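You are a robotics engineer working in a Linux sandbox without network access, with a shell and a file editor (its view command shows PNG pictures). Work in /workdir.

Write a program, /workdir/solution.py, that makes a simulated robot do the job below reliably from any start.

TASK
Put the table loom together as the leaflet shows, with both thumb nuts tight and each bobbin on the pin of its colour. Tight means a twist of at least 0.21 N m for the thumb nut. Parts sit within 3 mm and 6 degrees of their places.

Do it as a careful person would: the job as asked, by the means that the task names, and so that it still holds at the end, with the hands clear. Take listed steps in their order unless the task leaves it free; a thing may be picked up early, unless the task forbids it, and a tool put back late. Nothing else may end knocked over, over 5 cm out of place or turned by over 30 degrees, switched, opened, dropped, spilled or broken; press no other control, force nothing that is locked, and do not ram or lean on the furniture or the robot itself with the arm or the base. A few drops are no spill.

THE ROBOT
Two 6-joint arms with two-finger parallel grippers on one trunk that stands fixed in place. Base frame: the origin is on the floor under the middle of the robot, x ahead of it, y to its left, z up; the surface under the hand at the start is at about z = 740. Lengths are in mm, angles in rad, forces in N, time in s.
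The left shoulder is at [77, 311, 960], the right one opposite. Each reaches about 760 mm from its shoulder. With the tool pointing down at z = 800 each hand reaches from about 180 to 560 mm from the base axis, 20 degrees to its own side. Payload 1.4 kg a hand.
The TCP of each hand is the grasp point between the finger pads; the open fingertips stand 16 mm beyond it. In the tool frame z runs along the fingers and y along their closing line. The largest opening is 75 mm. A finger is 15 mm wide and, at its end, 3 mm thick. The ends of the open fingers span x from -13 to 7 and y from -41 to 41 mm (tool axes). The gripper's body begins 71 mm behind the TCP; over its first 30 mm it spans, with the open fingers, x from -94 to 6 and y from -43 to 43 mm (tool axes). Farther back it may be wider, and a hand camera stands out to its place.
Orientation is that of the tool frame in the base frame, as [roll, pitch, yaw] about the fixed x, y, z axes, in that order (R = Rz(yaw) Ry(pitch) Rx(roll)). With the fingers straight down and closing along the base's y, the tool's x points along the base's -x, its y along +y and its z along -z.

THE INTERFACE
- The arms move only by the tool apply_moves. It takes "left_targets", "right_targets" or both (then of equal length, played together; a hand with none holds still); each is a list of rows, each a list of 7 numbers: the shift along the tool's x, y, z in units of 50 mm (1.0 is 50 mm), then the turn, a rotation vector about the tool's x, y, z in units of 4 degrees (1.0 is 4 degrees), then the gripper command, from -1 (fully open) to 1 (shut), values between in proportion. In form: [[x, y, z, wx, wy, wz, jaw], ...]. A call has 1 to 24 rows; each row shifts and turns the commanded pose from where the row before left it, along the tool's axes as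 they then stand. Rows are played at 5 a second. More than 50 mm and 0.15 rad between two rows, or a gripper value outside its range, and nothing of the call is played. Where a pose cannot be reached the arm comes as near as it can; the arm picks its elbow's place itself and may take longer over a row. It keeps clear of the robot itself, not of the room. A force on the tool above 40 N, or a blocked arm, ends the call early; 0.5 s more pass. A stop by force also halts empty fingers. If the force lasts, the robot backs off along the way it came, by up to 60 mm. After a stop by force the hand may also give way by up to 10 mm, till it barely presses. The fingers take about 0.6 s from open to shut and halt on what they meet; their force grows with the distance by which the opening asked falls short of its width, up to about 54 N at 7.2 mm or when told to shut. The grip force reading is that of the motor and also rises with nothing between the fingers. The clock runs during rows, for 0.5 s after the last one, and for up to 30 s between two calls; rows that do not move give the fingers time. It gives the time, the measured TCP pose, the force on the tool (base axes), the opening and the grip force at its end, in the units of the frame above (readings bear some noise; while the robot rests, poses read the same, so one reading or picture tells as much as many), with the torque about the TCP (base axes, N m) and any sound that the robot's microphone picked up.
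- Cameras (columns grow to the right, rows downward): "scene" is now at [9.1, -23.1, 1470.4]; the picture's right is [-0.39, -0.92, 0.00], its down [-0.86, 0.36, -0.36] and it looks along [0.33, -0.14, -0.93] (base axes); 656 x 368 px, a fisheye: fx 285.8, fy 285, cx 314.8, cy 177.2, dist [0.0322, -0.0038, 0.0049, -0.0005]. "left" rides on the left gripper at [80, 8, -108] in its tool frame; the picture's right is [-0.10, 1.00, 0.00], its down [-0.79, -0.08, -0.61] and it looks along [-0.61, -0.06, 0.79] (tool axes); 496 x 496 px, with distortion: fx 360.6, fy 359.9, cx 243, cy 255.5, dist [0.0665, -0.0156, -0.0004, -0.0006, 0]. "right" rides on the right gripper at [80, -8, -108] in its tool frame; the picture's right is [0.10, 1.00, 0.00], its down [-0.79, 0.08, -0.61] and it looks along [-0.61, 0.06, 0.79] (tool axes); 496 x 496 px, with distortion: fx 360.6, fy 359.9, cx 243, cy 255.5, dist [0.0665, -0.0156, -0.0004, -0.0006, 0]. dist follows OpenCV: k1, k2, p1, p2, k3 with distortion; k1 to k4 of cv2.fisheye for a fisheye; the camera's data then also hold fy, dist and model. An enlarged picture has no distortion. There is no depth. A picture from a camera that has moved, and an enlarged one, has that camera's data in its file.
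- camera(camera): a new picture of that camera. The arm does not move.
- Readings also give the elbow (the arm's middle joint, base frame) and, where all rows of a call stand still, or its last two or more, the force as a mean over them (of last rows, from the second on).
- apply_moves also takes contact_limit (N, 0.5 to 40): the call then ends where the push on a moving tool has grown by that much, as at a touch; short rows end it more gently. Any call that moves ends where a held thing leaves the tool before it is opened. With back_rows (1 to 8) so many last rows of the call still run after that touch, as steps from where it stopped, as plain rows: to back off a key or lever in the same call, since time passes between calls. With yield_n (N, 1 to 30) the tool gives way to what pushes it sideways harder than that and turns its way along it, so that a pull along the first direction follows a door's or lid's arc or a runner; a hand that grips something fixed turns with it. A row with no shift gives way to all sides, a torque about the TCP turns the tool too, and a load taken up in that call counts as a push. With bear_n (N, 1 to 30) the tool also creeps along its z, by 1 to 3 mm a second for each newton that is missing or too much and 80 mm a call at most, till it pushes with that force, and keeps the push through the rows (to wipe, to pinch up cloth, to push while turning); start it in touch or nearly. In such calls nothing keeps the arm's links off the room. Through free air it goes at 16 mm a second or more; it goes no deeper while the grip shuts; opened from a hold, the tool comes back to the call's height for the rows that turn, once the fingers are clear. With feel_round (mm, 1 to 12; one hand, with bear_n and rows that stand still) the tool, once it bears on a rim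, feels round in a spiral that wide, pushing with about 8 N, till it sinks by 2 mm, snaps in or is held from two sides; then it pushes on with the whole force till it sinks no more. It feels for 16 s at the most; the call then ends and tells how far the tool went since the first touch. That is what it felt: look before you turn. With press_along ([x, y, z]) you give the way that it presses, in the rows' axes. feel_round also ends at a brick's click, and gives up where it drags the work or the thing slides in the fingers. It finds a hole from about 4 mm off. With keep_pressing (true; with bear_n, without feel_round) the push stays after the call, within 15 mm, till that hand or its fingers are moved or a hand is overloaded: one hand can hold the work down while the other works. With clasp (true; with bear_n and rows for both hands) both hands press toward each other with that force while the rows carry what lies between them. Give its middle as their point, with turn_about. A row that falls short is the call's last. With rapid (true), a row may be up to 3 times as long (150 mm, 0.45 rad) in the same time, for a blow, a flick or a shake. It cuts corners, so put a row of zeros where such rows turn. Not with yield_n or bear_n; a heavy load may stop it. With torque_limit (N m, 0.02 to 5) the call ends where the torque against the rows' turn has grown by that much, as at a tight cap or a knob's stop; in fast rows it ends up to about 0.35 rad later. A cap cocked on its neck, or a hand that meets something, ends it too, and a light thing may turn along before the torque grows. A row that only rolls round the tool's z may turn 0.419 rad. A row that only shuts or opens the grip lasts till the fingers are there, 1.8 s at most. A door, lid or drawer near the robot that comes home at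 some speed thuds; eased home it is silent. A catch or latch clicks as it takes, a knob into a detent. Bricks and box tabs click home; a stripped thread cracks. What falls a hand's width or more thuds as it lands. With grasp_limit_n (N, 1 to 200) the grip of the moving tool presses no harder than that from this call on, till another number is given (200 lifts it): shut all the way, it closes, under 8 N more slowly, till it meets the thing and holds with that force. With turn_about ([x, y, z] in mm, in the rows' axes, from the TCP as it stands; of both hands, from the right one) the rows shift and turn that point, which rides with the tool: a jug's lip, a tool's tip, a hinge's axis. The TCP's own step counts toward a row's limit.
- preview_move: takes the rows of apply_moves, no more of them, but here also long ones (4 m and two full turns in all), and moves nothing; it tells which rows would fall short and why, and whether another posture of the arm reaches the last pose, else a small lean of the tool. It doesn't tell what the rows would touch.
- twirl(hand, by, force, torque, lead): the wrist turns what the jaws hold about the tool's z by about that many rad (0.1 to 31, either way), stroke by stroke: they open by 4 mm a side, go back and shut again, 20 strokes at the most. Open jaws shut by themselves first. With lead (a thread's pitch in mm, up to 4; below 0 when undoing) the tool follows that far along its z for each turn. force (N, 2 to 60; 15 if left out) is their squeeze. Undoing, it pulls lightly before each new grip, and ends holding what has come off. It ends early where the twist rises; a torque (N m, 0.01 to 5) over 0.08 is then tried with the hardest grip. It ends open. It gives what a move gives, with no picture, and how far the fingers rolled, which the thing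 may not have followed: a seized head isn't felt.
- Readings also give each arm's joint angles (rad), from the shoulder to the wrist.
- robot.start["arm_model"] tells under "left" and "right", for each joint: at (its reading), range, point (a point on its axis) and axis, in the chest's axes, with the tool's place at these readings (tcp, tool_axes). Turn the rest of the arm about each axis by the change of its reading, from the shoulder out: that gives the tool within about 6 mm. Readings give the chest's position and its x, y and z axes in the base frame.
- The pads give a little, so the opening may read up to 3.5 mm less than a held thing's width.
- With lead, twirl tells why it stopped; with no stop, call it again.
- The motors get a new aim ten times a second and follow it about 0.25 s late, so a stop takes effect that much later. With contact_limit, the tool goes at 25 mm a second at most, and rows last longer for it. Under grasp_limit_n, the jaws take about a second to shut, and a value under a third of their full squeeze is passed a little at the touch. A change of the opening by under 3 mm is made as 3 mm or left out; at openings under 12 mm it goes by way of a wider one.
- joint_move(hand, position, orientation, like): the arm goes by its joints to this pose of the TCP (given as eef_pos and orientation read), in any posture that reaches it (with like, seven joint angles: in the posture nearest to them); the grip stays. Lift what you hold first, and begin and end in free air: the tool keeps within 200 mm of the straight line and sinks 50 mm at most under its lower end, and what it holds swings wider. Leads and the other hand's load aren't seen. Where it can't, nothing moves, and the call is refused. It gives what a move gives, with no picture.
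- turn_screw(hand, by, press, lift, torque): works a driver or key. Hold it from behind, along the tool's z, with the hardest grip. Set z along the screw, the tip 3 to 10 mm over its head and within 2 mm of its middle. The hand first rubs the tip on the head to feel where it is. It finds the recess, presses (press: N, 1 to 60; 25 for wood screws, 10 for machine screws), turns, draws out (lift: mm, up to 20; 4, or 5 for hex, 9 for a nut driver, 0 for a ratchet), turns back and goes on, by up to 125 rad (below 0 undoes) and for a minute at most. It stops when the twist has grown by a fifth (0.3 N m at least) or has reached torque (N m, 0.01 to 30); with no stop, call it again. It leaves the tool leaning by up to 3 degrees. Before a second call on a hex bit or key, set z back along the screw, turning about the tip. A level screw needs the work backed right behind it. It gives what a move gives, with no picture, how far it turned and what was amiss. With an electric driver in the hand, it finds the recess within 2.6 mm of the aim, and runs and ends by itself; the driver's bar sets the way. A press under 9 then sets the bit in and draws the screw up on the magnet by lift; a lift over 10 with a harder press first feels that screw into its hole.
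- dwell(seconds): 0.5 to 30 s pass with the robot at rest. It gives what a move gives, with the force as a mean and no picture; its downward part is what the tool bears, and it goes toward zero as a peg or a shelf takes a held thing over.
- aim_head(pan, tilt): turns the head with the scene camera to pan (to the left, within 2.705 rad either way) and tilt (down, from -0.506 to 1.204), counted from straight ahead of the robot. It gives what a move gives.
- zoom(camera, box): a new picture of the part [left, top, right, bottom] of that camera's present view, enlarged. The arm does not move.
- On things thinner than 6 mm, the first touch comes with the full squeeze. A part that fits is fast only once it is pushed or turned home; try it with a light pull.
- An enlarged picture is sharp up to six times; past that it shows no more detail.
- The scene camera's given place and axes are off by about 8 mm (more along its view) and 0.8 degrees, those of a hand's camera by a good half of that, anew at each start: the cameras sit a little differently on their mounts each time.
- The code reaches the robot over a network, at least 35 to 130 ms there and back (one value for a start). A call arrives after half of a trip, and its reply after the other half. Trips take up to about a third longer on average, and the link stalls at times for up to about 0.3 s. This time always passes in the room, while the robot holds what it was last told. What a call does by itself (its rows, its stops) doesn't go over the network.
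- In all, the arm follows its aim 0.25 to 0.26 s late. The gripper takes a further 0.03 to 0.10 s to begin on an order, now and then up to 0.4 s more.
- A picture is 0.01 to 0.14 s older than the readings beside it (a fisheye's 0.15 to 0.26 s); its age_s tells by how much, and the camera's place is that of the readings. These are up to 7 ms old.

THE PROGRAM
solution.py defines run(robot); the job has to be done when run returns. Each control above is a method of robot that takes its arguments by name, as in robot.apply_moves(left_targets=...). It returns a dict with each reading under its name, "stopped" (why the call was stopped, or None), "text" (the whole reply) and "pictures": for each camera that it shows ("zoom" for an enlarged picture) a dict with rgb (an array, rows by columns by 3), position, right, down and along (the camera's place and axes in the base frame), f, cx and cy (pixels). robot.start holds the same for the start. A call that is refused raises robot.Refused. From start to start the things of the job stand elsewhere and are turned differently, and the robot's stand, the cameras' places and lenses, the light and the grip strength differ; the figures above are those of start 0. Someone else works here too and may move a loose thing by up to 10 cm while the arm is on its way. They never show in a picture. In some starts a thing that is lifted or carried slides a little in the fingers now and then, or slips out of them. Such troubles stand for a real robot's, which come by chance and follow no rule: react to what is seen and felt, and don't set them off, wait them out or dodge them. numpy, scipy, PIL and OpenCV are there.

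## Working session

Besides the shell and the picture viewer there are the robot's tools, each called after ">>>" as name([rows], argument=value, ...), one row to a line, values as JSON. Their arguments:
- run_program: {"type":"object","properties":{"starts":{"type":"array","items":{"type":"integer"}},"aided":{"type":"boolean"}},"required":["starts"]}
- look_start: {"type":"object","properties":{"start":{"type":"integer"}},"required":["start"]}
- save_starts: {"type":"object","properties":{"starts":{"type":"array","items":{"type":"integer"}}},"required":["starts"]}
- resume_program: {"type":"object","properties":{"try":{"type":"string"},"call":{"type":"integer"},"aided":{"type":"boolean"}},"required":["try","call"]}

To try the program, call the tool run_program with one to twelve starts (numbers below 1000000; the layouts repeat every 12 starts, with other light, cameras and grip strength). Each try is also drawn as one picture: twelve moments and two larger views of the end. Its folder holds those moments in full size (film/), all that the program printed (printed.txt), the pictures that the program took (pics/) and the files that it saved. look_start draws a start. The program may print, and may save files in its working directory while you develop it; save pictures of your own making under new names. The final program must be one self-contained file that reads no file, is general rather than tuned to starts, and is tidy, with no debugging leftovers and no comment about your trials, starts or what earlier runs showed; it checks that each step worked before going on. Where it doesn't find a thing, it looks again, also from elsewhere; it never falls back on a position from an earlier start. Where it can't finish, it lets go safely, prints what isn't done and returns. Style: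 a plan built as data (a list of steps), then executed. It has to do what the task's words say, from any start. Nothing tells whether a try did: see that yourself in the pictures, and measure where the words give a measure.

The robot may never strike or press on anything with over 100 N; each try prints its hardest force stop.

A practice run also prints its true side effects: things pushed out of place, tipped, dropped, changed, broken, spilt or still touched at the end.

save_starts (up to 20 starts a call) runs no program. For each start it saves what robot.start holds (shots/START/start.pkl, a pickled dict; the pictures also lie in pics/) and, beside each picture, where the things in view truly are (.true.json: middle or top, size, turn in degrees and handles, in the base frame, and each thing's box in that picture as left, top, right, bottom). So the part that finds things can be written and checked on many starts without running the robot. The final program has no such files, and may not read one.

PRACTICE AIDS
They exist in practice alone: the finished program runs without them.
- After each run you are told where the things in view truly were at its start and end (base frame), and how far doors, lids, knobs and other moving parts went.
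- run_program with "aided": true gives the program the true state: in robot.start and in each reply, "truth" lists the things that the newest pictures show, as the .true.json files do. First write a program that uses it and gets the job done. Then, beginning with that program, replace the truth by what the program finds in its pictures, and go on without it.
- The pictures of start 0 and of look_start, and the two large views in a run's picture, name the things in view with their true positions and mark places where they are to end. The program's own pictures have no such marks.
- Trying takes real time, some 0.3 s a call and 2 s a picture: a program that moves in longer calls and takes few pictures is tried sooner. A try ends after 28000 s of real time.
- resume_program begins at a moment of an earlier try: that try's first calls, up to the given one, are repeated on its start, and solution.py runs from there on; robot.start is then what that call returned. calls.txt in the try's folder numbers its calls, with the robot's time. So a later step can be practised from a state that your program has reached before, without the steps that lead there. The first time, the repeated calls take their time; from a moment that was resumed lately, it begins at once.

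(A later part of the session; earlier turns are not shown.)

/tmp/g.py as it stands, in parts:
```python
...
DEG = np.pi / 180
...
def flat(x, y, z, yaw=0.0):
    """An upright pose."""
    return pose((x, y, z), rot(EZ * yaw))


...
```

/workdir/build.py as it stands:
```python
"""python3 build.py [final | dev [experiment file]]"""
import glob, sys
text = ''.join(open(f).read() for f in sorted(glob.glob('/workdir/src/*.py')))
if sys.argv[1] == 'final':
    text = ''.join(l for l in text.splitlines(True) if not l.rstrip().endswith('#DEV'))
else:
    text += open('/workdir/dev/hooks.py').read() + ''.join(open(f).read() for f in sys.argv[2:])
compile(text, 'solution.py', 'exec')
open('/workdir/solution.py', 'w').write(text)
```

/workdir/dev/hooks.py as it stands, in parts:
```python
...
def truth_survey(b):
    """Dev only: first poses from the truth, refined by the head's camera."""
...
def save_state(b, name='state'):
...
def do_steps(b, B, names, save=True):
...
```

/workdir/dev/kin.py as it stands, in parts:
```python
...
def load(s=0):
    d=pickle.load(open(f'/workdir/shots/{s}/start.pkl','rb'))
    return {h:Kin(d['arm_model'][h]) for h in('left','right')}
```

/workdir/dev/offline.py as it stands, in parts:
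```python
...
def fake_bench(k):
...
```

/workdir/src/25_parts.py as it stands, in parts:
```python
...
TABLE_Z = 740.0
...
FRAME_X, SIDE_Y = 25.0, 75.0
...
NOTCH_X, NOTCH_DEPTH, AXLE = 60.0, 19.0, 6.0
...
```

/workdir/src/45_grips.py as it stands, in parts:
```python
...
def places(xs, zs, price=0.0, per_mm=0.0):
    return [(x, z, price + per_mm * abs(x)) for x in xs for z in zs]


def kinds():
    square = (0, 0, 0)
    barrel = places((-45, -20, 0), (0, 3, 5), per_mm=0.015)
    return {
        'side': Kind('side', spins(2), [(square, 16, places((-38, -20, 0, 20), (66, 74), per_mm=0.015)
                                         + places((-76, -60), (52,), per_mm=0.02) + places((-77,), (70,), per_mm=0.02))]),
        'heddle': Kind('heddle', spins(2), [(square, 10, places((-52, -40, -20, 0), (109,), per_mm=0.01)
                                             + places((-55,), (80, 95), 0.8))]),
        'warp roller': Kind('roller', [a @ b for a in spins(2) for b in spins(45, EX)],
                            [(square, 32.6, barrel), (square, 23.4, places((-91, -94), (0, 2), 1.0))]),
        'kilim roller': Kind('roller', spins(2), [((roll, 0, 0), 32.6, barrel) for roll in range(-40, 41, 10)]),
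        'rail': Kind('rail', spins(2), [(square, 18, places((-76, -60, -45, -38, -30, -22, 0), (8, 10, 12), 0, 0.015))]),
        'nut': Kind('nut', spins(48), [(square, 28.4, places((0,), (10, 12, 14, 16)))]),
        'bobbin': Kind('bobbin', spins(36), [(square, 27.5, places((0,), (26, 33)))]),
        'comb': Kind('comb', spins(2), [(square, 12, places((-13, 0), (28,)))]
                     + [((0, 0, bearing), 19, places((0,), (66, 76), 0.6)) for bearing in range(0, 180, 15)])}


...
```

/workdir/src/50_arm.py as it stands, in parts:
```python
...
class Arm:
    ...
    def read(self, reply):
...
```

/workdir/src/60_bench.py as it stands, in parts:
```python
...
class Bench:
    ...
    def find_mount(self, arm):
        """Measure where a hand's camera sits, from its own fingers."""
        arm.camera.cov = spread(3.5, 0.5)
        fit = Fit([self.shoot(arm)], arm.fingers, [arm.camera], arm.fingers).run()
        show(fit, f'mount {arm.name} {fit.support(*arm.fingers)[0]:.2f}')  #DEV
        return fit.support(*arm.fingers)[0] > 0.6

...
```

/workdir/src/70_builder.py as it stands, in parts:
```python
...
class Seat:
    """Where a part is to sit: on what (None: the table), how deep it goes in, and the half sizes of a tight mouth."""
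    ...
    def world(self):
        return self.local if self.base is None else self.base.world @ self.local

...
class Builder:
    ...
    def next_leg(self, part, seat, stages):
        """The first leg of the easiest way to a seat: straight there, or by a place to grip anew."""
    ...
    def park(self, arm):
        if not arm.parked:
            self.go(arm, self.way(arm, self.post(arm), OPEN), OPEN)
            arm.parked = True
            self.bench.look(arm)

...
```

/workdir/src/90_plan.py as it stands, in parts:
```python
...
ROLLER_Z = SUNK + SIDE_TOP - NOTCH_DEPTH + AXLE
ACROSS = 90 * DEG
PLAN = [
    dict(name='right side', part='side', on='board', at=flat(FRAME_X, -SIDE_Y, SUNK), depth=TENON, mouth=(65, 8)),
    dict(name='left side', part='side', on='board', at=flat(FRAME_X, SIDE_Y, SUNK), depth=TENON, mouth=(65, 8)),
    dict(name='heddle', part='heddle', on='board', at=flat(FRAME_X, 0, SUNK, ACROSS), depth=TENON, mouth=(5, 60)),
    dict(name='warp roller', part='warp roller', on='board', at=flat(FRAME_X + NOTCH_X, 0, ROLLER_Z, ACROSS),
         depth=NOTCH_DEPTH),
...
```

View /workdir/start0/pics/000_scene.png

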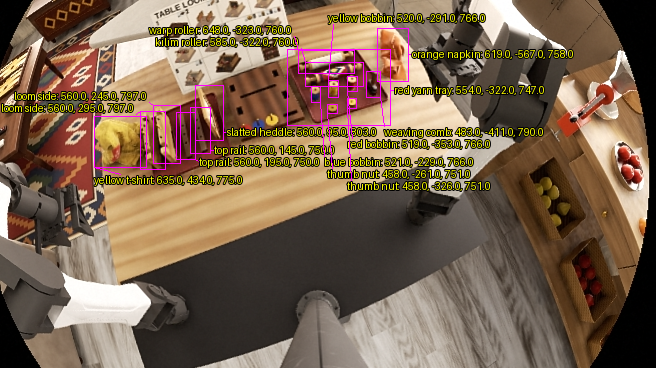

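```bash
cd /workdir; time python3 /tmp/a.py; ls runs; ls runs/013*; python3 -c "
import json
t=json.load(open('shots/0/pics/000_scene.true.json'))
t=t['things'] if isinstance(t,dict) and 'things' in t else t
for x in t: print(x)
"
```

```text
right rail 716
left
-76 8 0:-/-/- 7:-/-/- 15:-/-/- 23:-/-/- 30:-/-/- 38:-/-/- 45:-/-/- 53:-/-/- 60:-/-/- 68:-/-/- 75:-/-/- 82:-/-/- 90:-/-/-
-45 8 0:-/-/- 7:-/-/- 15:-/-/- 23:-/-/- 30:-/-/- 38:-/-/- 45:-/-/- 53:-/-/- 60:-/-/- 68:-/2.9/- 75:-/-/- 82:-/-/- 90:-/-/-
-22 8 0:-/-/- 7:-/-/- 15:-/-/- 23:-/-/- 30:-/-/- 38:-/-/- 45:-/-/- 53:-/-/- 60:-/-/- 68:-/-/- 75:-/2.9/-
0 8 0:-/-/- 7:-/-/- 15:-/-/- 23:-/-/- 30:-/-/- 38:-/-/- 45:-/-/- 53:-/-/- 60:-/-/- 68:-/-/- 75:-/-/-
-76 10 0:-/-/- 7:-/-/- 15:-/-/- 23:-/-/- 30:-/-/- 38:-/-/- 45:-/-/- 53:-/-/- 60:-/-/- 68:-/-/- 75:-/-/- 82:-/-/- 90:-/-/-
-45 10 0:-/-/- 7:-/-/- 15:-/-/- 23:-/-/- 30:-/-/- 38:-/-/- 45:-/-/- 53:-/-/- 60:-/-/- 68:-/3.0/- 75:-/2.3/- 82:-/2.2/- 90:-/-/-
-22 10 0:-/-/- 7:-/-/- 15:-/-/- 23:-/-/- 30:-/-/- 38:-/-/- 45:-/-/- 53:-/-/- 60:-/-/- 68:-/-/- 75:-/2.8/-
0 10 0:-/-/- 7:-/-/- 15:-/-/- 23:-/-/- 30:-/-/- 38:-/-/- 45:-/-/- 53:-/-/- 60:-/-/- 68:-/-/- 75:-/-/-
-76 12 0:1.4/-/1.1 7:2.2/-/2.1 15:-/-/- 23:-/-/- 30:-/-/- 38:-/-/- 45:-/-/- 53:-/-/- 60:-/3.2/- 68:-/-/- 75:-/-/- 82:-/2.3/- 90:-/-/-
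-45 12 0:3.4/-/1.1 7:2.4/-/2.2 15:-/-/- 23:-/-/- 30:-/-/- 38:-/-/- 45:-/-/- 53:-/-/- 60:-/-/- 68:-/3.0/- 75:-/2.1/- 82:-/1.3/- 90:-/-/-
-22 12 0:-/-/1.1 7:3.3/-/2.2 15:-/-/- 23:-/-/- 30:-/-/- 38:-/-/- 45:-/-/- 53:-/-/- 60:-/-/- 68:-/-/- 75:-/2.6/-
0 12 0:-/-/1.2 7:-/-/2.2 15:-/-/- 23:-/-/- 30:-/-/- 38:-/-/- 45:-/-/- 53:-/-/- 60:-/-/- 68:-/-/- 75:-/-/-
right
-76 8 0:-/-/- 7:-/-/- 15:-/-/- 23:-/-/- 30:-/-/- 38:-/-/- 45:-/-/- 53:-/-/- 60:-/-/- 68:-/-/- 75:-/-/- 82:-/-/- 90:-/-/-
-45 8 0:-/-/- 7:-/-/- 15:-/-/- 23:-/-/- 30:-/-/- 38:-/2.2/- 45:-/1.7/- 53:-/1.8/- 60:-/1.8/- 68:-/1.9/- 75:-/-/- 82:-/-/- 90:-/-/-
-22 8 0:-/-/- 7:-/-/- 15:-/-/- 23:-/-/- 30:-/1.8/- 38:-/1.7/- 45:-/1.7/- 53:-/1.8/- 60:-/1.8/- 68:-/1.9/- 75:-/2.1/-
0 8 0:-/-/- 7:-/-/- 15:-/-/- 23:-/-/- 30:-/-/- 38:-/-/- 45:-/-/- 53:-/-/- 60:-/-/- 68:-/-/- 75:-/-/-
-76 10 0:-/-/- 7:-/-/- 15:-/2.5/- 23:-/2.0/- 30:-/1.6/- 38:-/1.7/- 45:-/1.7/- 53:-/-/- 60:-/-/- 68:-/-/- 75:-/-/- 82:-/-/- 90:-/-/-
-45 10 0:-/-/- 7:-/-/- 15:-/-/- 23:-/-/- 30:-/-/- 38:-/1.7/- 45:-/1.7/- 53:-/1.8/- 60:-/1.8/- 68:-/1.9/- 75:-/2.0/- 82:-/2.4/- 90:-/-/-
-22 10 0:-/-/- 7:-/-/- 15:-/-/- 23:-/3.9/- 30:-/1.8/- 38:-/1.7/- 45:-/1.7/- 53:-/1.8/- 60:-/1.8/- 68:-/1.9/- 75:-/2.0/-
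0 10 0:-/-/- 7:-/-/- 15:-/-/- 23:-/-/- 30:-/-/- 38:-/-/- 45:-/-/- 53:-/-/- 60:-/-/- 68:-/-/- 75:-/-/-
-76 12 0:-/-/1.1 7:-/-/2.1 15:-/2.2/- 23:-/1.7/- 30:-/1.6/- 38:-/1.7/- 45:-/1.7/- 53:-/1.8/- 60:-/1.9/- 68:-/-/- 75:-/-/- 82:-/2.8/- 90:-/-/-
-45 12 0:-/-/1.1 7:-/-/2.2 15:-/-/- 23:-/2.3/- 30:-/1.7/- 38:-/1.7/- 45:-/1.7/- 53:-/1.8/- 60:-/1.8/- 68:-/1.9/- 75:-/1.8/- 82:-/1.4/- 90:-/-/-
-22 12 0:-/-/1.1 7:-/-/2.2 15:-/-/- 23:-/3.8/- 30:-/1.9/- 38:-/1.7/- 45:-/1.7/- 53:-/1.8/- 60:-/1.8/- 68:-/1.9/- 75:-/1.8/-
0 12 0:-/-/1.2 7:-/-/2.2 15:-/-/- 23:-/-/- 30:-/-/- 38:-/-/- 45:-/-/- 53:-/-/- 60:-/-/- 68:-/-/- 75:-/-/-
002_start1
003_start0
004_start0
005_start0
005_start12
006_start0
007_start0
008_start0
009_start0
010_start0
011_start0
012_start0
013_start0
013_start4
014_start0
runs/013_start0:
calls.txt
film
film.png
ov
pics
printed.txt
solution.py
state_11.pkl
trace.txt

runs/013_start4:
calls.txt
film
film.png
ov
pics
printed.txt
solution.py
state_11.pkl
trace.txt
{'name': 'loom side', 'centre': [560.0, 295.0, 797.0], 'size': [16.0, 170.0, 106.0], 'yaw': -90.0, 'tilt': 0, 'foot_top_z': [744.0, 850.0], 'box': [140, 111, 165, 169]}
{'name': 'top rail', 'centre': [560.0, 195.0, 750.0], 'size': [18.0, 170.0, 12.0], 'yaw': -90.0, 'tilt': 0, 'foot_top_z': [744.0, 756.0], 'box': [176, 112, 195, 159]}
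{'name': 'loom side', 'centre': [560.0, 245.0, 797.0], 'size': [16.0, 170.0, 106.0], 'yaw': -90.0, 'tilt': 0, 'foot_top_z': [744.0, 850.0], 'box': [153, 105, 180, 163]}
{'name': 'top rail', 'centre': [560.0, 145.0, 750.0], 'size': [18.0, 170.0, 12.0], 'yaw': -90.0, 'tilt': 0, 'foot_top_z': [744.0, 756.0], 'box': [190, 107, 210, 153]}
{'name': 'kilim roller', 'centre': [585.0, -322.0, 760.0], 'size': [198.0, 32.0, 32.0], 'yaw': -91.0, 'tilt': 4, 'foot_top_z': [743.0, 777.0], 'box': [305, 62, 363, 86]}
{'name': 'warp roller', 'centre': [648.0, -323.0, 760.0], 'size': [198.0, 32.0, 32.0], 'yaw': -91.0, 'tilt': 4, 'foot_top_z': [743.0, 777.0], 'box': [298, 50, 354, 73]}
{'name': 'slatted heddle', 'centre': [560.0, 95.0, 803.0], 'size': [120.0, 10.0, 118.0], 'yaw': 0.0, 'tilt': 0, 'foot_top_z': [744.0, 862.0], 'box': [195, 85, 223, 140]}
{'name': 'weaving comb', 'centre': [483.0, -411.0, 790.0], 'size': [44.0, 20.0, 92.0], 'yaw': -1.0, 'tilt': 0, 'foot_top_z': [744.0, 836.0], 'box': [366, 71, 380, 97]}
{'name': 'red bobbin', 'centre': [519.0, -353.0, 766.0], 'size': [28.0, 28.0, 45.0], 'yaw': -91.0, 'tilt': 0, 'foot_top_z': [744.0, 789.0], 'box': [347, 76, 357, 91]}
{'name': 'blue bobbin', 'centre': [521.0, -229.0, 766.0], 'size': [28.0, 28.0, 45.0], 'yaw': -91.0, 'tilt': 0, 'foot_top_z': [744.0, 789.0], 'box': [311, 86, 320, 102]}
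{'name': 'yellow bobbin', 'centre': [520.0, -291.0, 766.0], 'size': [28.0, 28.0, 45.0], 'yaw': -91.0, 'tilt': 0, 'foot_top_z': [744.0, 789.0], 'box': [328, 80, 338, 97]}
{'name': 'thumb nut', 'centre': [458.0, -261.0, 751.0], 'size': [29.0, 29.0, 15.0], 'yaw': 89.0, 'tilt': 0, 'foot_top_z': [744.0, 759.0], 'box': [327, 104, 337, 113]}
{'name': 'thumb nut', 'centre': [458.0, -326.0, 751.0], 'size': [29.0, 29.0, 15.0], 'yaw': 89.0, 'tilt': 0, 'foot_top_z': [744.0, 759.0], 'box': [347, 98, 356, 108]}
{'name': 'red yarn tray', 'centre': [554.0, -322.0, 747.0], 'size': [260.0, 250.0, 14.0], 'yaw': -91.0, 'tilt': 0, 'foot_top_z': [740.0, 754.0], 'box': [287, 49, 390, 125]}
{'name': 'yellow t-shirt', 'centre': [635.0, 434.0, 775.0], 'corners': [[531.0, 385.0, 749.0], [694.0, 355.0, 747.0], [720.0, 508.0, 746.0], [586.0, 516.0, 741.0]], 'top_z': 857.0, 'own_corners': [[656.0, 344.0, 754.0], [669.0, 429.0, 742.0], [707.0, 504.0, 741.0], [545.0, 395.0, 744.0]], 'lies_open': 0.22, 'neck': [594.0, 520.0, 744.0], 'box': [94, 116, 146, 167]}
{'name': 'orange napkin', 'centre': [619.0, -567.0, 758.0], 'corners': [[483.0, -553.0, 741.0], [699.0, -625.0, 755.0], [725.0, -591.0, 766.0], [545.0, -479.0, 747.0]], 'top_z': 791.0, 'own_corners': [[627.0, -548.0, 741.0], [721.0, -593.0, 741.0], [531.0, -557.0, 780.0], [483.0, -553.0, 741.0]], 'lies_open': 0.22, 'box': [377, 28, 408, 81]}
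real	0m2.475s
user	0m2.849s
sys	0m0.727s
```

```bash
cd /workdir; python3 - <<'E'
import re
p='src/45_grips.py'; s=open(p).read()
s=s.replace("places((-76, -60, -45, -38, -30, -22, 0), (8, 10, 12), 0, 0.015)","places((-76, -60, -45, -22, 0), (12, 13.5, 15), 0, 0.015)")
s=s.replace("places((0,), (10, 12, 14, 16))","places((0,), (14, 15.5, 17))")
open(p,'w').write(s)
E
cat > /tmp/a.py <<'E'
exec(open('/workdir/dev/offline.py').read())
np.set_printoptions(precision=1,linewidth=250)
for k in map(int,sys.argv[1:]):
  b=fake_bench(k); B=Builder(b)
  done={'board':b.board}
  for step in PLAN:
    seat = Seat(done[step['on']], step['at'], step['depth'], step.get('mouth'))
    parts = [t for t in b.things if t.kind is b.kinds[step['part']] and not getattr(t, 'step', None)]
    part = min(parts, key=lambda t: np.linalg.norm(t.at - seat.world[:3, 3]))
    stages = [Seat(b.board, flat(FRAME_X - NOTCH_X, 0, ROLLER_Z, ACROSS), NOTCH_DEPTH)] if 'warp' in step['name'] else [] if 'roller' in step['name'] else [Seat(None, flat(380, 0, TABLE_Z, a * DEG)) for a in (0, 30, -30)]
    print(k, step['name'])
    if 'rail' in step['name']:
      for _ in range(3):
        t=time.time()
        try: leg=B.next_leg(part,seat,stages)
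        except Setback as e: print(e); break
        print('   t',round(time.time()-t,1))
        part.local=leg.seat.world
        if np.linalg.norm(leg.seat.world[:3, 3] - seat.world[:3, 3]) < 1: break
    part.parent=seat.base; part.local=seat.local; part.step=1; done[step['name']]=part
E
python3 /tmp/a.py 0 3 4 | grep -v "side\|heddle\|roller"
```

```text
0 right rail
  direct 5.6
  leg 5.6 right pick [479. 145. 761.] lean 45 az 0 tiltY 0 spare 19 room 0.75 put [ 529. -145.  849.] lean 45 az 0 tiltY 0 spare 162 room 1.19 grip [-80.9   0.   17.1]
   t 1.4
0 left rail
  direct 3.8
  leg 3.8 left pick [533. 195. 761.] lean 45 az 0 tiltY 0 spare 187 room 1.05 put [583.   5. 849.] lean 45 az 0 tiltY 0 spare 47 room 1.07 grip [-26.9   0.   17.1]
   t 0.1
3 right rail
  direct 4.5
  leg 4.5 left pick [479. 245. 761.] lean 45 az 0 tiltY 0 spare 251 room 0.75 put [529. -45. 849.] lean 45 az 0 tiltY 0 spare 55 room 1.04 grip [-80.9   0.   17.1]
   t 0.1
3 left rail
  direct 3.5
  leg 3.5 left pick [533. 295. 761.] lean 45 az 0 tiltY 0 spare 202 room 0.98 put [583. 105. 849.] lean 45 az 0 tiltY 0 spare 97 room 1.24 grip [-26.9   0.   17.1]
   t 0.1
4 right rail
  direct 4.1
  leg 4.1 right pick [510.  95. 761.] lean 45 az 0 tiltY 0 spare 41 room 0.90 put [ 560. -195.  849.] lean 45 az 0 tiltY 0 spare 150 room 1.25 grip [-49.9   0.   17.1]
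   t 0.2
4 left rail
  direct 4.5
  leg 4.5 left pick [479. 145. 761.] lean 45 az 0 tiltY 0 spare 219 room 0.90 put [529. -45. 849.] lean 45 az 0 tiltY 0 spare 55 room 1.04 grip [-80.9   0.   17.1]
   t 0.2
```

```bash
cd /workdir; cat > dev/e3.py <<'E'
def experiment(R):
    b = Bench(R); truth_survey(b); B = Builder(b)
    for a in b.arms: b.find_mount(a)
    for a in b.arms: B.park(a)
    save_state(b)
    do_steps(b, B, None)
E
python3 build.py dev dev/e3.py
```

```text
(no output)
```

>>> run_program(starts=[0,3,4], aided=true)

```text
start 0: the program ran to its end; ended at 219 s after 130 calls; force stops 0; side effects: loom warp is still touched; picture: runs/015_start0/film.png
truly, at the start (base frame, mm): loom side middle [560.0, 295.0, 797.0], turned -90.0 degrees; top rail middle [560.0, 195.0, 750.0], turned -90.0 degrees; loom side middle [560.0, 245.0, 797.0], turned -90.0 degrees; top rail middle [560.0, 145.0, 750.0], turned -90.0 degrees; kilim roller middle [585.0, -322.0, 760.0], turned -91.0 degrees; warp roller middle [648.0, -323.0, 760.0], turned -91.0 degrees; slatted heddle middle [560.0, 95.0, 803.0], turned 0.0 degrees; weaving comb middle [483.0, -411.0, 790.0], turned -1.0 degrees; red bobbin middle [519.0, -353.0, 766.0], turned -91.0 degrees; blue bobbin middle [521.0, -229.0, 766.0], turned -91.0 degrees; yellow bobbin middle [520.0, -291.0, 766.0], turned -91.0 degrees; thumb nut middle [458.0, -261.0, 751.0], turned 89.0 degrees; thumb nut middle [458.0, -326.0, 751.0], turned 89.0 degrees; red yarn tray middle [554.0, -322.0, 747.0], turned -91.0 degrees; yellow t-shirt middle [635.0, 434.0, 775.0], its own corners (two of the hem, then the upper outer ends) [[656.0, 344.0, 754.0], [669.0, 429.0, 742.0], [707.0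, 504.0, 741.0], [545.0, 395.0, 744.0]], the middle of its top edge [594.0, 520.0, 744.0], 22% lying open; orange napkin middle [619.0, -567.0, 758.0], its own corners [[627.0, -548.0, 741.0], [721.0, -593.0, 741.0], [531.0, -557.0, 780.0], [483.0, -553.0, 741.0]], 22% lying open
truly, at the end (base frame, mm): loom side middle [610.0, 5.0, 801.0], turned -90.0 degrees; top rail middle [560.0, 195.0, 750.0], turned -90.0 degrees; loom side middle [610.0, -145.0, 801.0], turned -90.0 degrees; top rail middle [560.0, 145.0, 750.0], turned -90.0 degrees; kilim roller middle [587.0, -322.0, 760.0], turned -91.0 degrees; warp roller middle [550.0, -68.0, 818.0], turned -90.0 degrees; slatted heddle middle [610.0, -70.0, 807.0], turned -90.0 degrees; weaving comb middle [483.0, -411.0, 790.0], turned -1.0 degrees; red bobbin middle [519.0, -353.0, 766.0], turned -91.0 degrees; loom board middle [585.0, -70.0, 766.0], turned -90.0 degrees; red frame tray middle [560.0, 195.0, 747.0], turned -90.0 degrees; loom leaflet middle [830.0, -33.0, 873.0], turned -90.0 degrees; yellow t-shirt middle [635.0, 434.0, 775.0], its own corners (two of the hem, then the upper outer ends) [[656.0, 344.0, 754.0], [669.0, 429.0, 742.0], [707.0, 504.0, 741.0], [545.0, 395.0, 744.0]], the middle of its top edge [594.0, 520.0, 744.0], 22% lying open; red yarn tray middle [554.0, -322.0, 747.0], turned -91.0 degrees
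CRASH t(part.world @ held, height))
    ~~~~~~~^^^^^^^^^^^^^^^^^^^^^^^^^^^^^^^^^^^^^^^^^^^^^
  File "solution.py", line 1254, in go
    raise Setback(arm.stopped)
<run_path>.Setback: stopped in row 7 (right hand): the arm was blocked (hand on something outside); the commanded pose is now the measured one

start 3: the program ran to its end; ended at 5 s after 7 calls; force stops 0; side effects: none; picture: runs/015_start3/film.png
truly, at the start (base frame, mm): loom side middle [560.0, 395.0, 797.0], turned -90.0 degrees; top rail middle [560.0, 295.0, 750.0], turned -90.0 degrees; loom side middle [560.0, 345.0, 797.0], turned -90.0 degrees; top rail middle [560.0, 245.0, 750.0], turned -90.0 degrees; kilim roller middle [591.0, -235.0, 760.0], turned -90.0 degrees; warp roller middle [654.0, -235.0, 760.0], turned -90.0 degrees; slatted heddle middle [560.0, 195.0, 803.0], turned 0.0 degrees; weaving comb middle [490.0, -325.0, 790.0], turned 0.0 degrees; red bobbin middle [526.0, -267.0, 766.0], turned -90.0 degrees; blue bobbin middle [526.0, -143.0, 766.0], turned -90.0 degrees; yellow bobbin middle [541.0, -200.0, 766.0], turned 30.0 degrees; thumb nut middle [464.0, -175.0, 751.0], turned 90.0 degrees; thumb nut middle [464.0, -240.0, 751.0], turned 90.0 degrees; red frame tray middle [560.0, 295.0, 747.0], turned -90.0 degrees; orange napkin middle [619.0, -467.0, 758.0], its own corners [[628.0, -448.0, 741.0], [721.0, -492.0, 741.0], [531.0, -457.0, 780.0], [483.0, -453.0, 741.0]], 22% lying open; red yarn tray middle [560.0, -235.0, 747.0], turned -90.0 degrees
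truly, at the end (base frame, mm): loom side middle [560.0, 395.0, 797.0], turned -90.0 degrees; top rail middle [560.0, 295.0, 750.0], turned -90.0 degrees; loom side middle [560.0, 345.0, 797.0], turned -90.0 degrees; top rail middle [560.0, 245.0, 750.0], turned -90.0 degrees; kilim roller middle [591.0, -235.0, 760.0], turned -90.0 degrees; warp roller middle [654.0, -235.0, 760.0], turned -90.0 degrees; slatted heddle middle [560.0, 195.0, 803.0], turned 0.0 degrees; weaving comb middle [490.0, -325.0, 790.0], turned 0.0 degrees; red bobbin middle [526.0, -267.0, 766.0], turned -90.0 degrees; blue bobbin middle [526.0, -143.0, 766.0], turned -90.0 degrees; yellow bobbin middle [541.0, -200.0, 766.0], turned 30.0 degrees; thumb nut middle [464.0, -175.0, 751.0], turned 90.0 degrees; thumb nut middle [464.0, -240.0, 751.0], turned 90.0 degrees; red frame tray middle [560.0, 295.0, 747.0], turned -90.0 degrees; orange napkin middle [619.0, -467.0, 758.0], its own corners [[628.0, -448.0, 741.0], [721.0, -492.0, 741.0], [531.0, -457.0, 780.0], [483.0, -453.0, 741.0]], 22% lying open; red yarn tray middle [560.0, -235.0, 747.0], turned -90.0 degrees
CRASH              ~~~~~~^^^
  File "solution.py", line 1286, in park
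    self.go(arm, self.way(arm, self.post(arm), OPEN), OPEN)
                 ~~~~~~~~^^^^^^^^^^^^^^^^^^^^^^^^^^^
  File "solution.py", line 1262, in way
    raise Setback('there is no free way')
<run_path>.Setback: there is no free way

start 4: the program ran to its end; ended at 91 s after 59 calls; force stops 0; side effects: loom side1 is still touched; picture: runs/015_start4/film.png
truly, at the start (base frame, mm): loom side middle [560.0, 245.0, 797.0], turned -90.0 degrees; top rail middle [560.0, 145.0, 750.0], turned -90.0 degrees; loom side middle [560.0, 195.0, 797.0], turned -90.0 degrees; top rail middle [560.0, 95.0, 750.0], turned -90.0 degrees; kilim roller middle [587.0, -381.0, 760.0], turned -90.0 degrees; warp roller middle [650.0, -381.0, 760.0], turned -90.0 degrees; slatted heddle middle [560.0, 45.0, 803.0], turned 0.0 degrees; weaving comb middle [486.0, -471.0, 790.0], turned 0.0 degrees; red bobbin middle [540.0, -395.0, 766.0], turned -179.0 degrees; blue bobbin middle [523.0, -289.0, 766.0], turned -90.0 degrees; yellow bobbin middle [522.0, -351.0, 766.0], turned -90.0 degrees; thumb nut middle [461.0, -321.0, 751.0], turned 90.0 degrees; thumb nut middle [460.0, -386.0, 751.0], turned 90.0 degrees; yellow t-shirt middle [635.0, 384.0, 775.0], its own corners (two of the hem, then the upper outer ends) [[656.0, 294.0, 754.0], [669.0, 379.0, 742.0], [707.0, 454.0, 741.0], [545.0, 345.0, 744.0]], the middle of its top edge [594.0, 470.0, 744.0], 22% lying open; red yarn tray middle [556.0, -381.0, 747.0], turned -90.0 degrees
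truly, at the end (base frame, mm): loom side middle [559.0, 245.0, 797.0], turned -90.0 degrees; top rail middle [560.0, 145.0, 750.0], turned -90.0 degrees; loom side middle [609.0, -197.0, 835.0], turned -90.0 degrees; top rail middle [560.0, 95.0, 750.0], turned -90.0 degrees; kilim roller middle [587.0, -381.0, 760.0], turned -90.0 degrees; warp roller middle [650.0, -381.0, 760.0], turned -90.0 degrees; slatted heddle middle [560.0, 45.0, 803.0], turned 0.0 degrees; red bobbin middle [540.0, -395.0, 766.0], turned -179.0 degrees; blue bobbin middle [523.0, -289.0, 766.0], turned -90.0 degrees; yellow bobbin middle [522.0, -351.0, 766.0], turned -90.0 degrees; loom board middle [582.0, -121.0, 766.0], turned -91.0 degrees; red yarn tray middle [556.0, -381.0, 747.0], turned -90.0 degrees; loom leaflet middle [818.0, -126.0, 873.0], turned -89.0 degrees; yellow t-shirt middle [635.0, 384.0, 775.0], its own corners (two of the hem, then the upper outer ends) [[656.0, 294.0, 754.0], [669.0, 379.0, 742.0], [707.0, 454.0, 741.0], [545.0, 345.0, 744.0]], the middle of its top edge [594.0, 470.0, 744.0], 22% lying open; red frame tray middle [560.0, 145.0, 747.0], turned -90.0 degrees; orange napkin middle [619.0, -617.0, 758.0], its own corners [[627.0, -598.0, 741.0], [721.0, -643.0, 741.0], [531.0, -607.0, 780.0], [483.0, -603.0, 741.0]], 22% lying open
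CRASH ame']] = part
    ~~~~~~~^^^^^^^^^^^^^^^^^^^^
  File "solution.py", line 1393, in carry
    self.place(leg.arm, leg.seat)
    ~~~~~~~~~~^^^^^^^^^^^^^^^^^^^
  File "solution.py", line 1370, in place
    raise Setback(f'the {part.name} does not go in')
<run_path>.Setback: the loom side does not go in
```

```bash
cd /workdir; cut -c1-230 runs/015_start0/trace.txt | head -120
```

```text
[  5   16s]   p001 survey
[  6   19s]   p002 mount left 0.98
[  7   20s]   p003 mount right 0.95
[  9   28s]   p004 look left hand [-1.6  5.   5.5  0.3 -1.8  1. ] rest [  0.8 822.8]
[ 11   34s]   p005 look right hand [ 2.8  0.9  2.7  1.7 -0.6  0.7] rest [  0.7 818.1]
[ 11   34s] saved state 11
[ 11   34s] STEP right side
[ 11   34s]   direct 2.7
[ 11   34s]   leg 2.7 left pick [517. 245. 810.] lean 68 az -0 tiltY -0 spare 279 room 0.48 put [ 567. -145.  814.] lean 67 az -0 tiltY 0 spare 20 room 0.75 grip [-43.4   0.   66.1]
[ 13   44s]     lag [ 1.3 -0.5  1.7  0.  -0.4 -0. ] bias [0. 0. 0. 0. 0. 0.] sense [ 1.  1.  1. -1.  1.  1.]
[ 14   46s]   p006 look left hand [-5.4 -5.5  3.3 -1.  -0.3 -0.4] rest [  0.8 371.9] loom side [-0.7  2.3  0.  -0.1 -0.   2.1] [  0.9 114.6]
[ 16   52s]   p007 look left hand [-1.   1.2 -0.3 -0.  -0.   0.1] rest [  0.8 513.2] loom side [ 0.3 -0.3 -0.   0.1  0.  -0.3] [  0.8 190. ]
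[ 16   52s]   at grip, off [ 0.1  0.3  2.1 -0.2 -0.4  0.3]
[ 16   52s]     lag [-1.4  1.1 -2.5  0.1  0.4  0.1] bias [ 1.3 -0.5  1.7  0.  -0.4 -0. ] sense [ 0.9  1.  -1.  -1.   0.9  0.9]
[ 18   56s]   p008 look left hand [-0.2  0.  -0.1  0.  -0.  -0. ] rest [  0.8 514.5] loom side [ 0.  -0.2  0.   0.   0.  -0.1] [  0.7 178. ]
[ 18   56s]   at grip, off [0.5 0.6 0.2 0.  0.1 0.1]
[ 19   60s]   width 15.6 of 16.0
[ 21   66s]   p009 look left hand [-0.6 -1.1 -0.3  0.   0.1 -0.2] rest [  0.8 484.7] loom side [-0.2  0.1  0.4  0.3  0.4 -0.1] [  0.8 163. ]
[ 24   88s]     lag [ 5.1 -5.5 15.8 -2.1 -2.2  0.2] bias [-0.1  0.6 -0.8  0.1 -0.   0. ] sense [-1.  1.  1. -1. -1. -1.]
[ 26   91s]   p010 look left hand [-3.2 -2.  -0.8  0.7 -0.1 -0.4] rest [  0.8 833.1] loom side [ 1.2 -1.1  0.7  0.6 -0.1 -0.1] [  0.8 397.2]
[ 27   97s]     lag [ 1.3  2.7 -0.9 -0.1  0.4  0.3] bias [ 5.  -4.9 15.  -2.  -2.2  0.3] sense [-0.9  1.   1.  -1.  -1.  -1. ]
[ 29  100s]   p011 look left hand [ 0.2  0.3  0.7  0.  -0.   0. ] rest [  0.8 803.4] loom side [-0.2  0.1  0.2 -0.  -0.1  0. ] [  0.8 392.4]
[ 29  100s]   over seat, off [-0.4 -2.3  1.9  0.1 -0.5 -0.2] truth-est [ 0.  -0.2  1.2]
[ 30  106s]     lag [-0.1 -1.2  2.9  0.1 -0.1  0.1] bias [ 6.3 -2.2 14.2 -2.1 -1.8  0.5] sense [-0.9  1.   1.  -1.  -0.9 -1. ]
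[ 32  109s]   p012 look left hand [ 0.  -0.4  0.4 -0.1 -0.  -0. ] rest [  0.8 815.7] loom side [-0.1 -0.1  0.   0.  -0.1  0. ] [  0.8 396.4]
[ 32  109s]   over seat, off [ 0.1  0.3 -2.4 -0.2  0.  -0.2] truth-est [ 0.  -0.3  0.5]
[ 33  120s]   pressed, off [ 1.1 -0.7 12.5  0.1 -1.1  0.4] F [-4.2  3.5  2.9]
[ 35  129s]     lag [-0.1 -0.5  0.  -0.1 -0.3  0.1] bias [ 6.2 -3.4 17.1 -2.  -1.9  0.6] sense [-0.9  1.   1.  -1.  -0.9  1. ]
[ 37  131s]   p013 look left hand [-0.1  0.6 -0.1  0.1  0.  -0. ] rest [  0.8 786.9] loom side [ 0.1  0.1 -0.1 -0.1  0.1  0.1] [  0.8 392.4]
[ 37  131s]   over seat, off [-0.4  1.6 -0.3  0.3  0.5 -0.1] truth-est [-0.   0.1  0.4]
[ 38  141s]   pressed, off [ 6.3 -2.7 14.3 -1.5 -2.1  0.6] F [-2.5  2.3  1.4]
[ 40  148s]     lag [ 0.4 -0.1 -1.1  0.1  0.2 -0.1] bias [ 6.1 -3.9 17.1 -2.1 -2.3  0.7] sense [-0.9  1.   1.  -1.  -0.9  1. ]
[ 42  151s]   p014 look left hand [ 0.  -0.1  0.1  0.   0.  -0. ] rest [  0.8 787.2] loom side [ 0.   0.   0.  -0.  -0.   0.1] [  0.8 395.4]
[ 42  151s]   over seat, off [-0.1 -0.   1.6 -0.  -0.2  0. ] truth-est [0.3 0.4 0.4]
[ 43  161s]   pressed, off [ 7.7 -3.8 15.2 -1.6 -2.2  0.7] F [-0.6  0.4  1.5]
[ 45  169s]     lag [-1.3  0.6 -2.7  0.2  0.4 -0.3] bias [ 6.5 -3.9 16.  -2.  -2.1  0.6] sense [-0.9  1.   1.  -1.  -0.9  1. ]
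[ 47  172s]   p015 look left hand [ 0.   0.   0.3  0.1  0.  -0. ] rest [  0.8 782.5] loom side [-0.   0.  -0.1 -0.   0.   0. ] [  0.8 393.4]
[ 47  172s]   over seat, off [ 1.7 -0.4  3.6 -0.1 -0.3  0.3] truth-est [-0.4  0.7  0.5]
[ 48  181s]   pressed, off [ 0.  -1.9  0.7 -0.7 -0.3 -0.3] F [-1.9  0.9  0.9]
[ 52  189s]   p016 look left hand [ 0.2 -0.2  0.5 -0.  -0.  -0. ] rest [  0.8 691.7] loom side [ 0.2 -1.1 -0.5 -0.4  0.  -0.2] [  0.7 381.4]
[ 52  189s]   released, off [ 0.2 -1.1 -0.5 -0.4  0.  -0.2] truth-est [-0.2  0.4  0.5]
[ 52  189s] saved state 52
[ 52  189s] STEP left side
[ 52  189s]   direct 0.8
[ 52  189s]   leg 0.8 left pick [555. 295. 819.] lean 53 az -0 tiltY -0 spare 203 room 0.98 put [605.   5. 823.] lean 52 az -0 tiltY -0 spare 59 room 1.07 grip [-5.2  0.  75.5]
[ 54  198s]     lag [ -3.3   3.7 -10.9   1.8   1.2  -0.2] bias [ 5.2 -3.4 13.4 -1.8 -1.7  0.3] sense [-1.  1.  1. -1. -1. -1.]
[ 55  200s]   p017 look left hand [ 0.4 -0.5  0.9 -0.1 -0.1  0. ] rest [ 0.9 51. ] loom side [ 0.3 -0.2  0.   0.   0.1 -0. ] [  0.9 116.2]
[ 57  204s]   p018 look left hand [ 0.6 -0.4  0.2  0.  -0.  -0. ] rest [ 1. 81.] loom side [-0.2 -0.   0.  -0.  -0.   0.1] [  1.  137.6]
[ 57  204s]   at grip, off [ 0.6 -0.5  1.7 -0.2 -0.   0.1]
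[ 57  204s]     lag [ 0.1  0.2 -1.6  0.2  0.1 -0.2] bias [ 1.8  0.3  2.4  0.  -0.5  0. ] sense [-1.  1.  1. -1. -1. -1.]
[ 59  209s]   p019 look left hand [-0.2 -0.1 -0.5  0.   0.  -0. ] rest [ 0.8 80. ] loom side [-0.   0.1  0.  -0.   0.  -0.3] [  0.8 135.4]
[ 59  209s]   at grip, off [ 1.6 -0.5  1.1  0.2 -0.4  0.1]
[ 60  212s]   width 15.6 of 16.0
[ 62  216s]   p020 look left hand [ 0.2  0.6 -0.5  0.1  0.   0. ] rest [ 0.9 94. ] loom side [-0.2  0.   0.3 -0.1  0.4 -0.2] [  0.8 131.8]
[ 64  229s]     lag [ 4.5 -3.9  9.9 -1.2 -1.6  0.5] bias [ 2.   0.5  0.8  0.2 -0.4 -0.1] sense [ 1.  1.  1. -1.  1.  1.]
[ 66  232s]   p021 look left hand [ 0.7  0.1  0.3 -0.1  0.  -0.1] rest [  0.8 856.8] loom side [-0.3 -0.3  0.9  0.1 -0.4  0.2] [  0.7 426. ]
[ 67  236s]     lag [ 1.4 -0.5  1.9 -0.3 -0.4 -0.1] bias [ 6.4 -3.4 10.7 -1.  -2.   0.4] sense [ 1.  1.  1. -1.  1.  1.]
[ 69  239s]   p022 look left hand [ 0.5  0.2  1.3 -0.1 -0.1 -0. ] rest [  0.8 832.5] loom side [ 0.  -0.   0.1  0.  -0.1 -0.1] [  0.7 430. ]
[ 69  239s]   over seat, off [-1.2  0.9 -0.8  0.2  0.3  0.1] truth-est [0.2 0.8 0.8]
[ 70  243s]     lag [-0.5  0.1 -1.8  0.2  0.3 -0.1] bias [ 7.9 -3.9 12.6 -1.3 -2.4  0.3] sense [ 1.  1.  1. -1.  1.  1.]
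[ 72  246s]   p023 look left hand [-0.5  0.  -1.   0.   0.1 -0. ] rest [  0.8 818.1] loom side [ 0.1 -0.   0.2  0.1  0.1 -0.3] [  0.7 431. ]
[ 72  246s]   over seat, off [ 0.  -0.5  0.6 -0.5 -0.1  0.2] truth-est [0.1 0.6 0.5]
[ 73  253s]   pressed, off [-0.3 -0.5 -1.4 -0.2 -0.3 -0.2] F [-1.8  0.8  2. ]
[ 77  260s]   p024 look left hand [ 0.1 -0.7 -0.  -0.  -0.  -0. ] rest [  0.8 782.1] loom side [-0.2 -0.7  0.  -0.1 -0.1 -0.5] [  0.7 393.8]
[ 77  260s]   released, off [-0.2 -0.7  0.  -0.1 -0.1 -0.5] truth-est [ 0.4  0.5 -0. ]
[ 77  260s] saved state 77
[ 77  260s] STEP heddle
[ 77  260s]   direct 2.7
[ 77  260s]   leg 2.7 left pick [535.  95. 851.] lean 82 az -0 tiltY 0 spare 231 room 0.32 put [610. -45. 856.] lean 83 az -90 tiltY 0 spare 24 room 0.31 grip [-25.2   0.  107.7]
[ 79  270s]     lag [ -7.1   4.5 -12.6   1.3   2.2   0.1] bias [ 7.4 -3.8 10.8 -1.1 -2.1  0.2] sense [-0.9  1.  -1.  -1.   1.  -1. ]
[ 80  271s]   p025 look left hand [ 0.2  0.7  0.1 -0.  -0.1  0. ] rest [ 0.8 63.6] slatted heddle [ 0.1 -0.3  0.   0.   0.   0.4] [ 0.7 82. ]
[ 82  274s]   p026 look left hand [ 0.2 -0.5  0.2 -0.  -0.1  0. ] rest [  0.8 125.2] slatted heddle [ 0.1  0.3 -0.  -0.   0.  -0.2] [  0.9 135. ]
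[ 82  274s]   at grip, off [-0.2 -0.  -0.9  0.1  0.2  0.4]
[ 83  277s]   width 9.2 of 10.0
[ 85  282s]   p027 look left hand [ 0.1  0.  -0.4 -0.   0.  -0. ] rest [ 0.8 78. ] slatted heddle [-0.  -0.  -0.2 -0.  -0.1 -0.3] [  0.9 128. ]
[ 87  294s]     lag [ 1.7 -0.6  6.3 -0.3 -0.8 -0.4] bias [ 0.3  0.7 -1.8  0.2  0.2  0.3] sense [-1.  1.  1. -1. -1. -1.]
[ 89  299s]   p028 look left hand [ 2.1 -0.3 -0.3 -0.  -0.   0. ] rest [  0.8 653.8] slatted heddle [-0.1 -0.6 -0.1  0.5  0.4  0.5] [  0.8 335.3]
[ 90  305s]     lag [ 0.3  0.5 -1.6 -0.1  0.   0.1] bias [ 2.   0.1  4.4 -0.1 -0.7 -0.1] sense [-0.8  1.   0.1 -1.  -0.8 -0.8]
[ 92  309s]   p029 look left hand [-0.2 -0.1  0.1  0.   0.  -0. ] rest [  0.8 975.6] slatted heddle [ 0.3 -0.  -0.1  0.1 -0.1 -0.3] [  0.7 181.4]
[ 92  309s]   over seat, off [-0.6 -0.2  1.3  0.   0.3 -0.1] truth-est [0.9 0.8 0.2]
[ 93  319s]   pressed, off [-0.7 -0.9 -0.1 -0.5 -0.4 -0.6] F [0.7 0.2 2. ]
[ 97  327s]   p030 look left hand [-0.1  0.  -0.4 -0.   0.   0. ] rest [   0.8 1078.6] slatted heddle [-0.3  0.6 -0.9 -0.5  0.3  0.4] [  0.6 191. ]
[ 97  327s]   released, off [-0.3  0.6 -0.9 -0.5  0.3  0.4] truth-est [ 0.1 -1.3  0.9]
[ 97  327s] saved state 97
[ 97  327s] STEP warp roller
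[ 97  331s]   direct inf
[ 97  339s]   leg 8.1 right pick [ 644. -325.  769.] lean 24 az -1 tiltY -24 spare 48 room 0.54 put [545. -72. 827.] lean 32 az -0 tiltY -32 spare 83 room 1.02 grip [-2.  0. 10.]
[ 99  360s]   p031 look left hand [-0.1  0.4 -0.2  0.1  0.   0.2] rest [  0.8 725.7]
[101  367s]     lag [-0.1  0.3  1.  -0.2 -0.2 -0. ] bias [0. 0. 0. 0. 0. 0.] sense [ 1.  1.  1. -1.  1. -1.]
[102  368s]   p032 look right hand [-1.   8.5  3.2  0.5 -1.  -0. ] rest [  0.8 122.7] warp roller [-0.   0.1 -0.1 -0.1  0.   0.6] [  0.8 222. ]
[104  372s]   p033 look right hand [ 0.6  0.2 -0.2 -0.   0.1 -0.1] rest [ 1. 91.] warp roller [-0.4  0.1  0.   0.  -0.  -0. ] [  0.8 225. ]
[104  372s]   at grip, off [ 0.7 -0.6  0.5 -0.  -0.2 -0.2]
[105  377s]   width 30.8 of 32.6
[107  382s]   p034 look right hand [-1.4  0.2 -1.   0.   0.1 -0.1] rest [  0.9 136.3] warp roller [-0.2 -0.1  1.6  0.  -0.1 -0.1] [  0.8 193. ]
[109  391s]     lag [ 1.4  1.7  3.9  0.4 -0.7  0. ] bias [-0.1  0.3  1.  -0.2 -0.2 -0. ] sense [ 0.9  1.   1.  -1.   1.   0.9]
[111  395s]   p035 look right hand [-6.7  1.  -6.1  0.1 -0.3 -0.2] rest [   0.8 1461.2] warp roller [-0.3  0.   0.7 -0.  -0.1  0. ] [  0.9 319. ]
[112  400s]     lag [ 1.2  0.3  0.6  0.1 -0.1  0.1] bias [ 1.4  1.9  4.9  0.2 -0.9  0. ] sense [ 1.  1.  1. -1.  1.  1.]
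[114  403s]   p036 look right hand [-0.2  0.4  0.3 -0.  -0.1 -0. ] rest [   0.8 1415.3] warp roller [-0.   0.   0.   0.  -0.1 -0. ] [  0.9 316. ]
[114  403s]   over seat, off [-1.2  0.1 -0.3 -0.1  0.  -0.1] truth-est [ 0.  -0.1  0.3]
[115  408s]     lag [ 0.1 -1.3 -1.  -0.  -0.  -0.2] bias [ 2.6  2.2  5.5  0.3 -1.   0.1] sense [ 1.  1.  1. -1.  1.  1.]
[117  411s]   p037 look right hand [-0.3 -0.2 -0.3 -0.  -0.  -0.1] rest [   0.8 1433. ] warp roller [-0.   0.   0.2 -0.   0.1  0. ] [  0.9 317. ]
[117  411s]   over seat, off [-0.2  1.   0.5 -0.   0.   0.1] truth-est [ 0.  -0.1 -0.5]
[118  416s]   pressed, off [ 0.7  0.8 -0.   0.1 -0.4 -0. ] F [-0.8 -0.3 -0.8]
[122  425s]   p038 look right hand [-0.9  1.5  0.3  0.3 -0.   0.1] rest [   0.8 1682.5] warp roller [ 0.2  0.8 -0.7 -0.8  0.  -0.3] [  0.6 319. ]
[122  425s]   released, off [ 0.2  0.8 -0.7 -0.8  0.  -0.3] truth-est [-0.4  0.3 -0.3]
[122  431s]   direct 4.0
[122  431s]   leg 4.0 right pick [547.  23. 820.] lean 52 az -1 tiltY -52 spare 72 room 0.92 put [ 667. -162.  823.] lean 36 az -0 tiltY 36 spare 58 room 0.34 grip [-92.   0.  -5.]
[124  444s]     lag [-3.9 -0.4 -5.7 -0.4  0.8 -0. ] bias [ 2.7  0.9  4.5  0.3 -1.  -0.1] sense [ 1.  1.  1. -1.  1.  1.]
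[125  445s]   p039 look right hand [-1.5 -0.4 -2.4  0.1  0.   0.1] rest [  0.6 349. ] warp roller [-0.5 -0.   0.1  0.  -0.  -0.2] [  0.9 137. ]
[127  452s]   p040 look right hand [ 0.4  0.3  1.1  0.  -0.  -0.1] rest [  0.6 323.9] warp roller [-0.2 -0.3 -0.1 -0.   0.   0.3] [  0.7 141. ]
[127  452s]   at grip, off [12.2  5.2 33.8  1.9 -5.6 -2. ]
[127  452s]     lag [-10.2  -4.1 -32.7  -2.    5.5   1.8] bias [-1.1  0.4 -1.2 -0.  -0.2 -0.1] sense [ 1.  1.  1. -1.  1.  1.]
[129  458s]   p041 look right hand [ 0.7 -0.9  0.3  0.  -0.   0.1] rest [  0.5 328.7] warp roller [ 0.1  0.5  0.  -0.   0.   0.2] [  0.5 147. ]
[129  458s]   at grip, off [17.9  5.6 30.3  2.5 -4.7 -0.4]
[129  458s]     lag [-16.1  -6.9 -30.2  -2.5   4.6   0.4] bias [-11.3  -3.7 -33.9  -2.1   5.3   1.7] sense [ 1.  1.  1. -1.  1.  1.]
[130  465s]   STOPPED right: stopped in row 7 (right hand): the arm was blocked (hand on something outside); the commanded pose is now the measured one F [ 0.1  0.1 -1. ]
[130  465s] Traceback (most recent call last):
  File "solution.py", line 1500, in run
    try: (globals().get('experiment') or _run)(R)
         ~~~~~~~~~~~~~~~~~~~~~~~~~~~~~~~~~~~~~^^^
```

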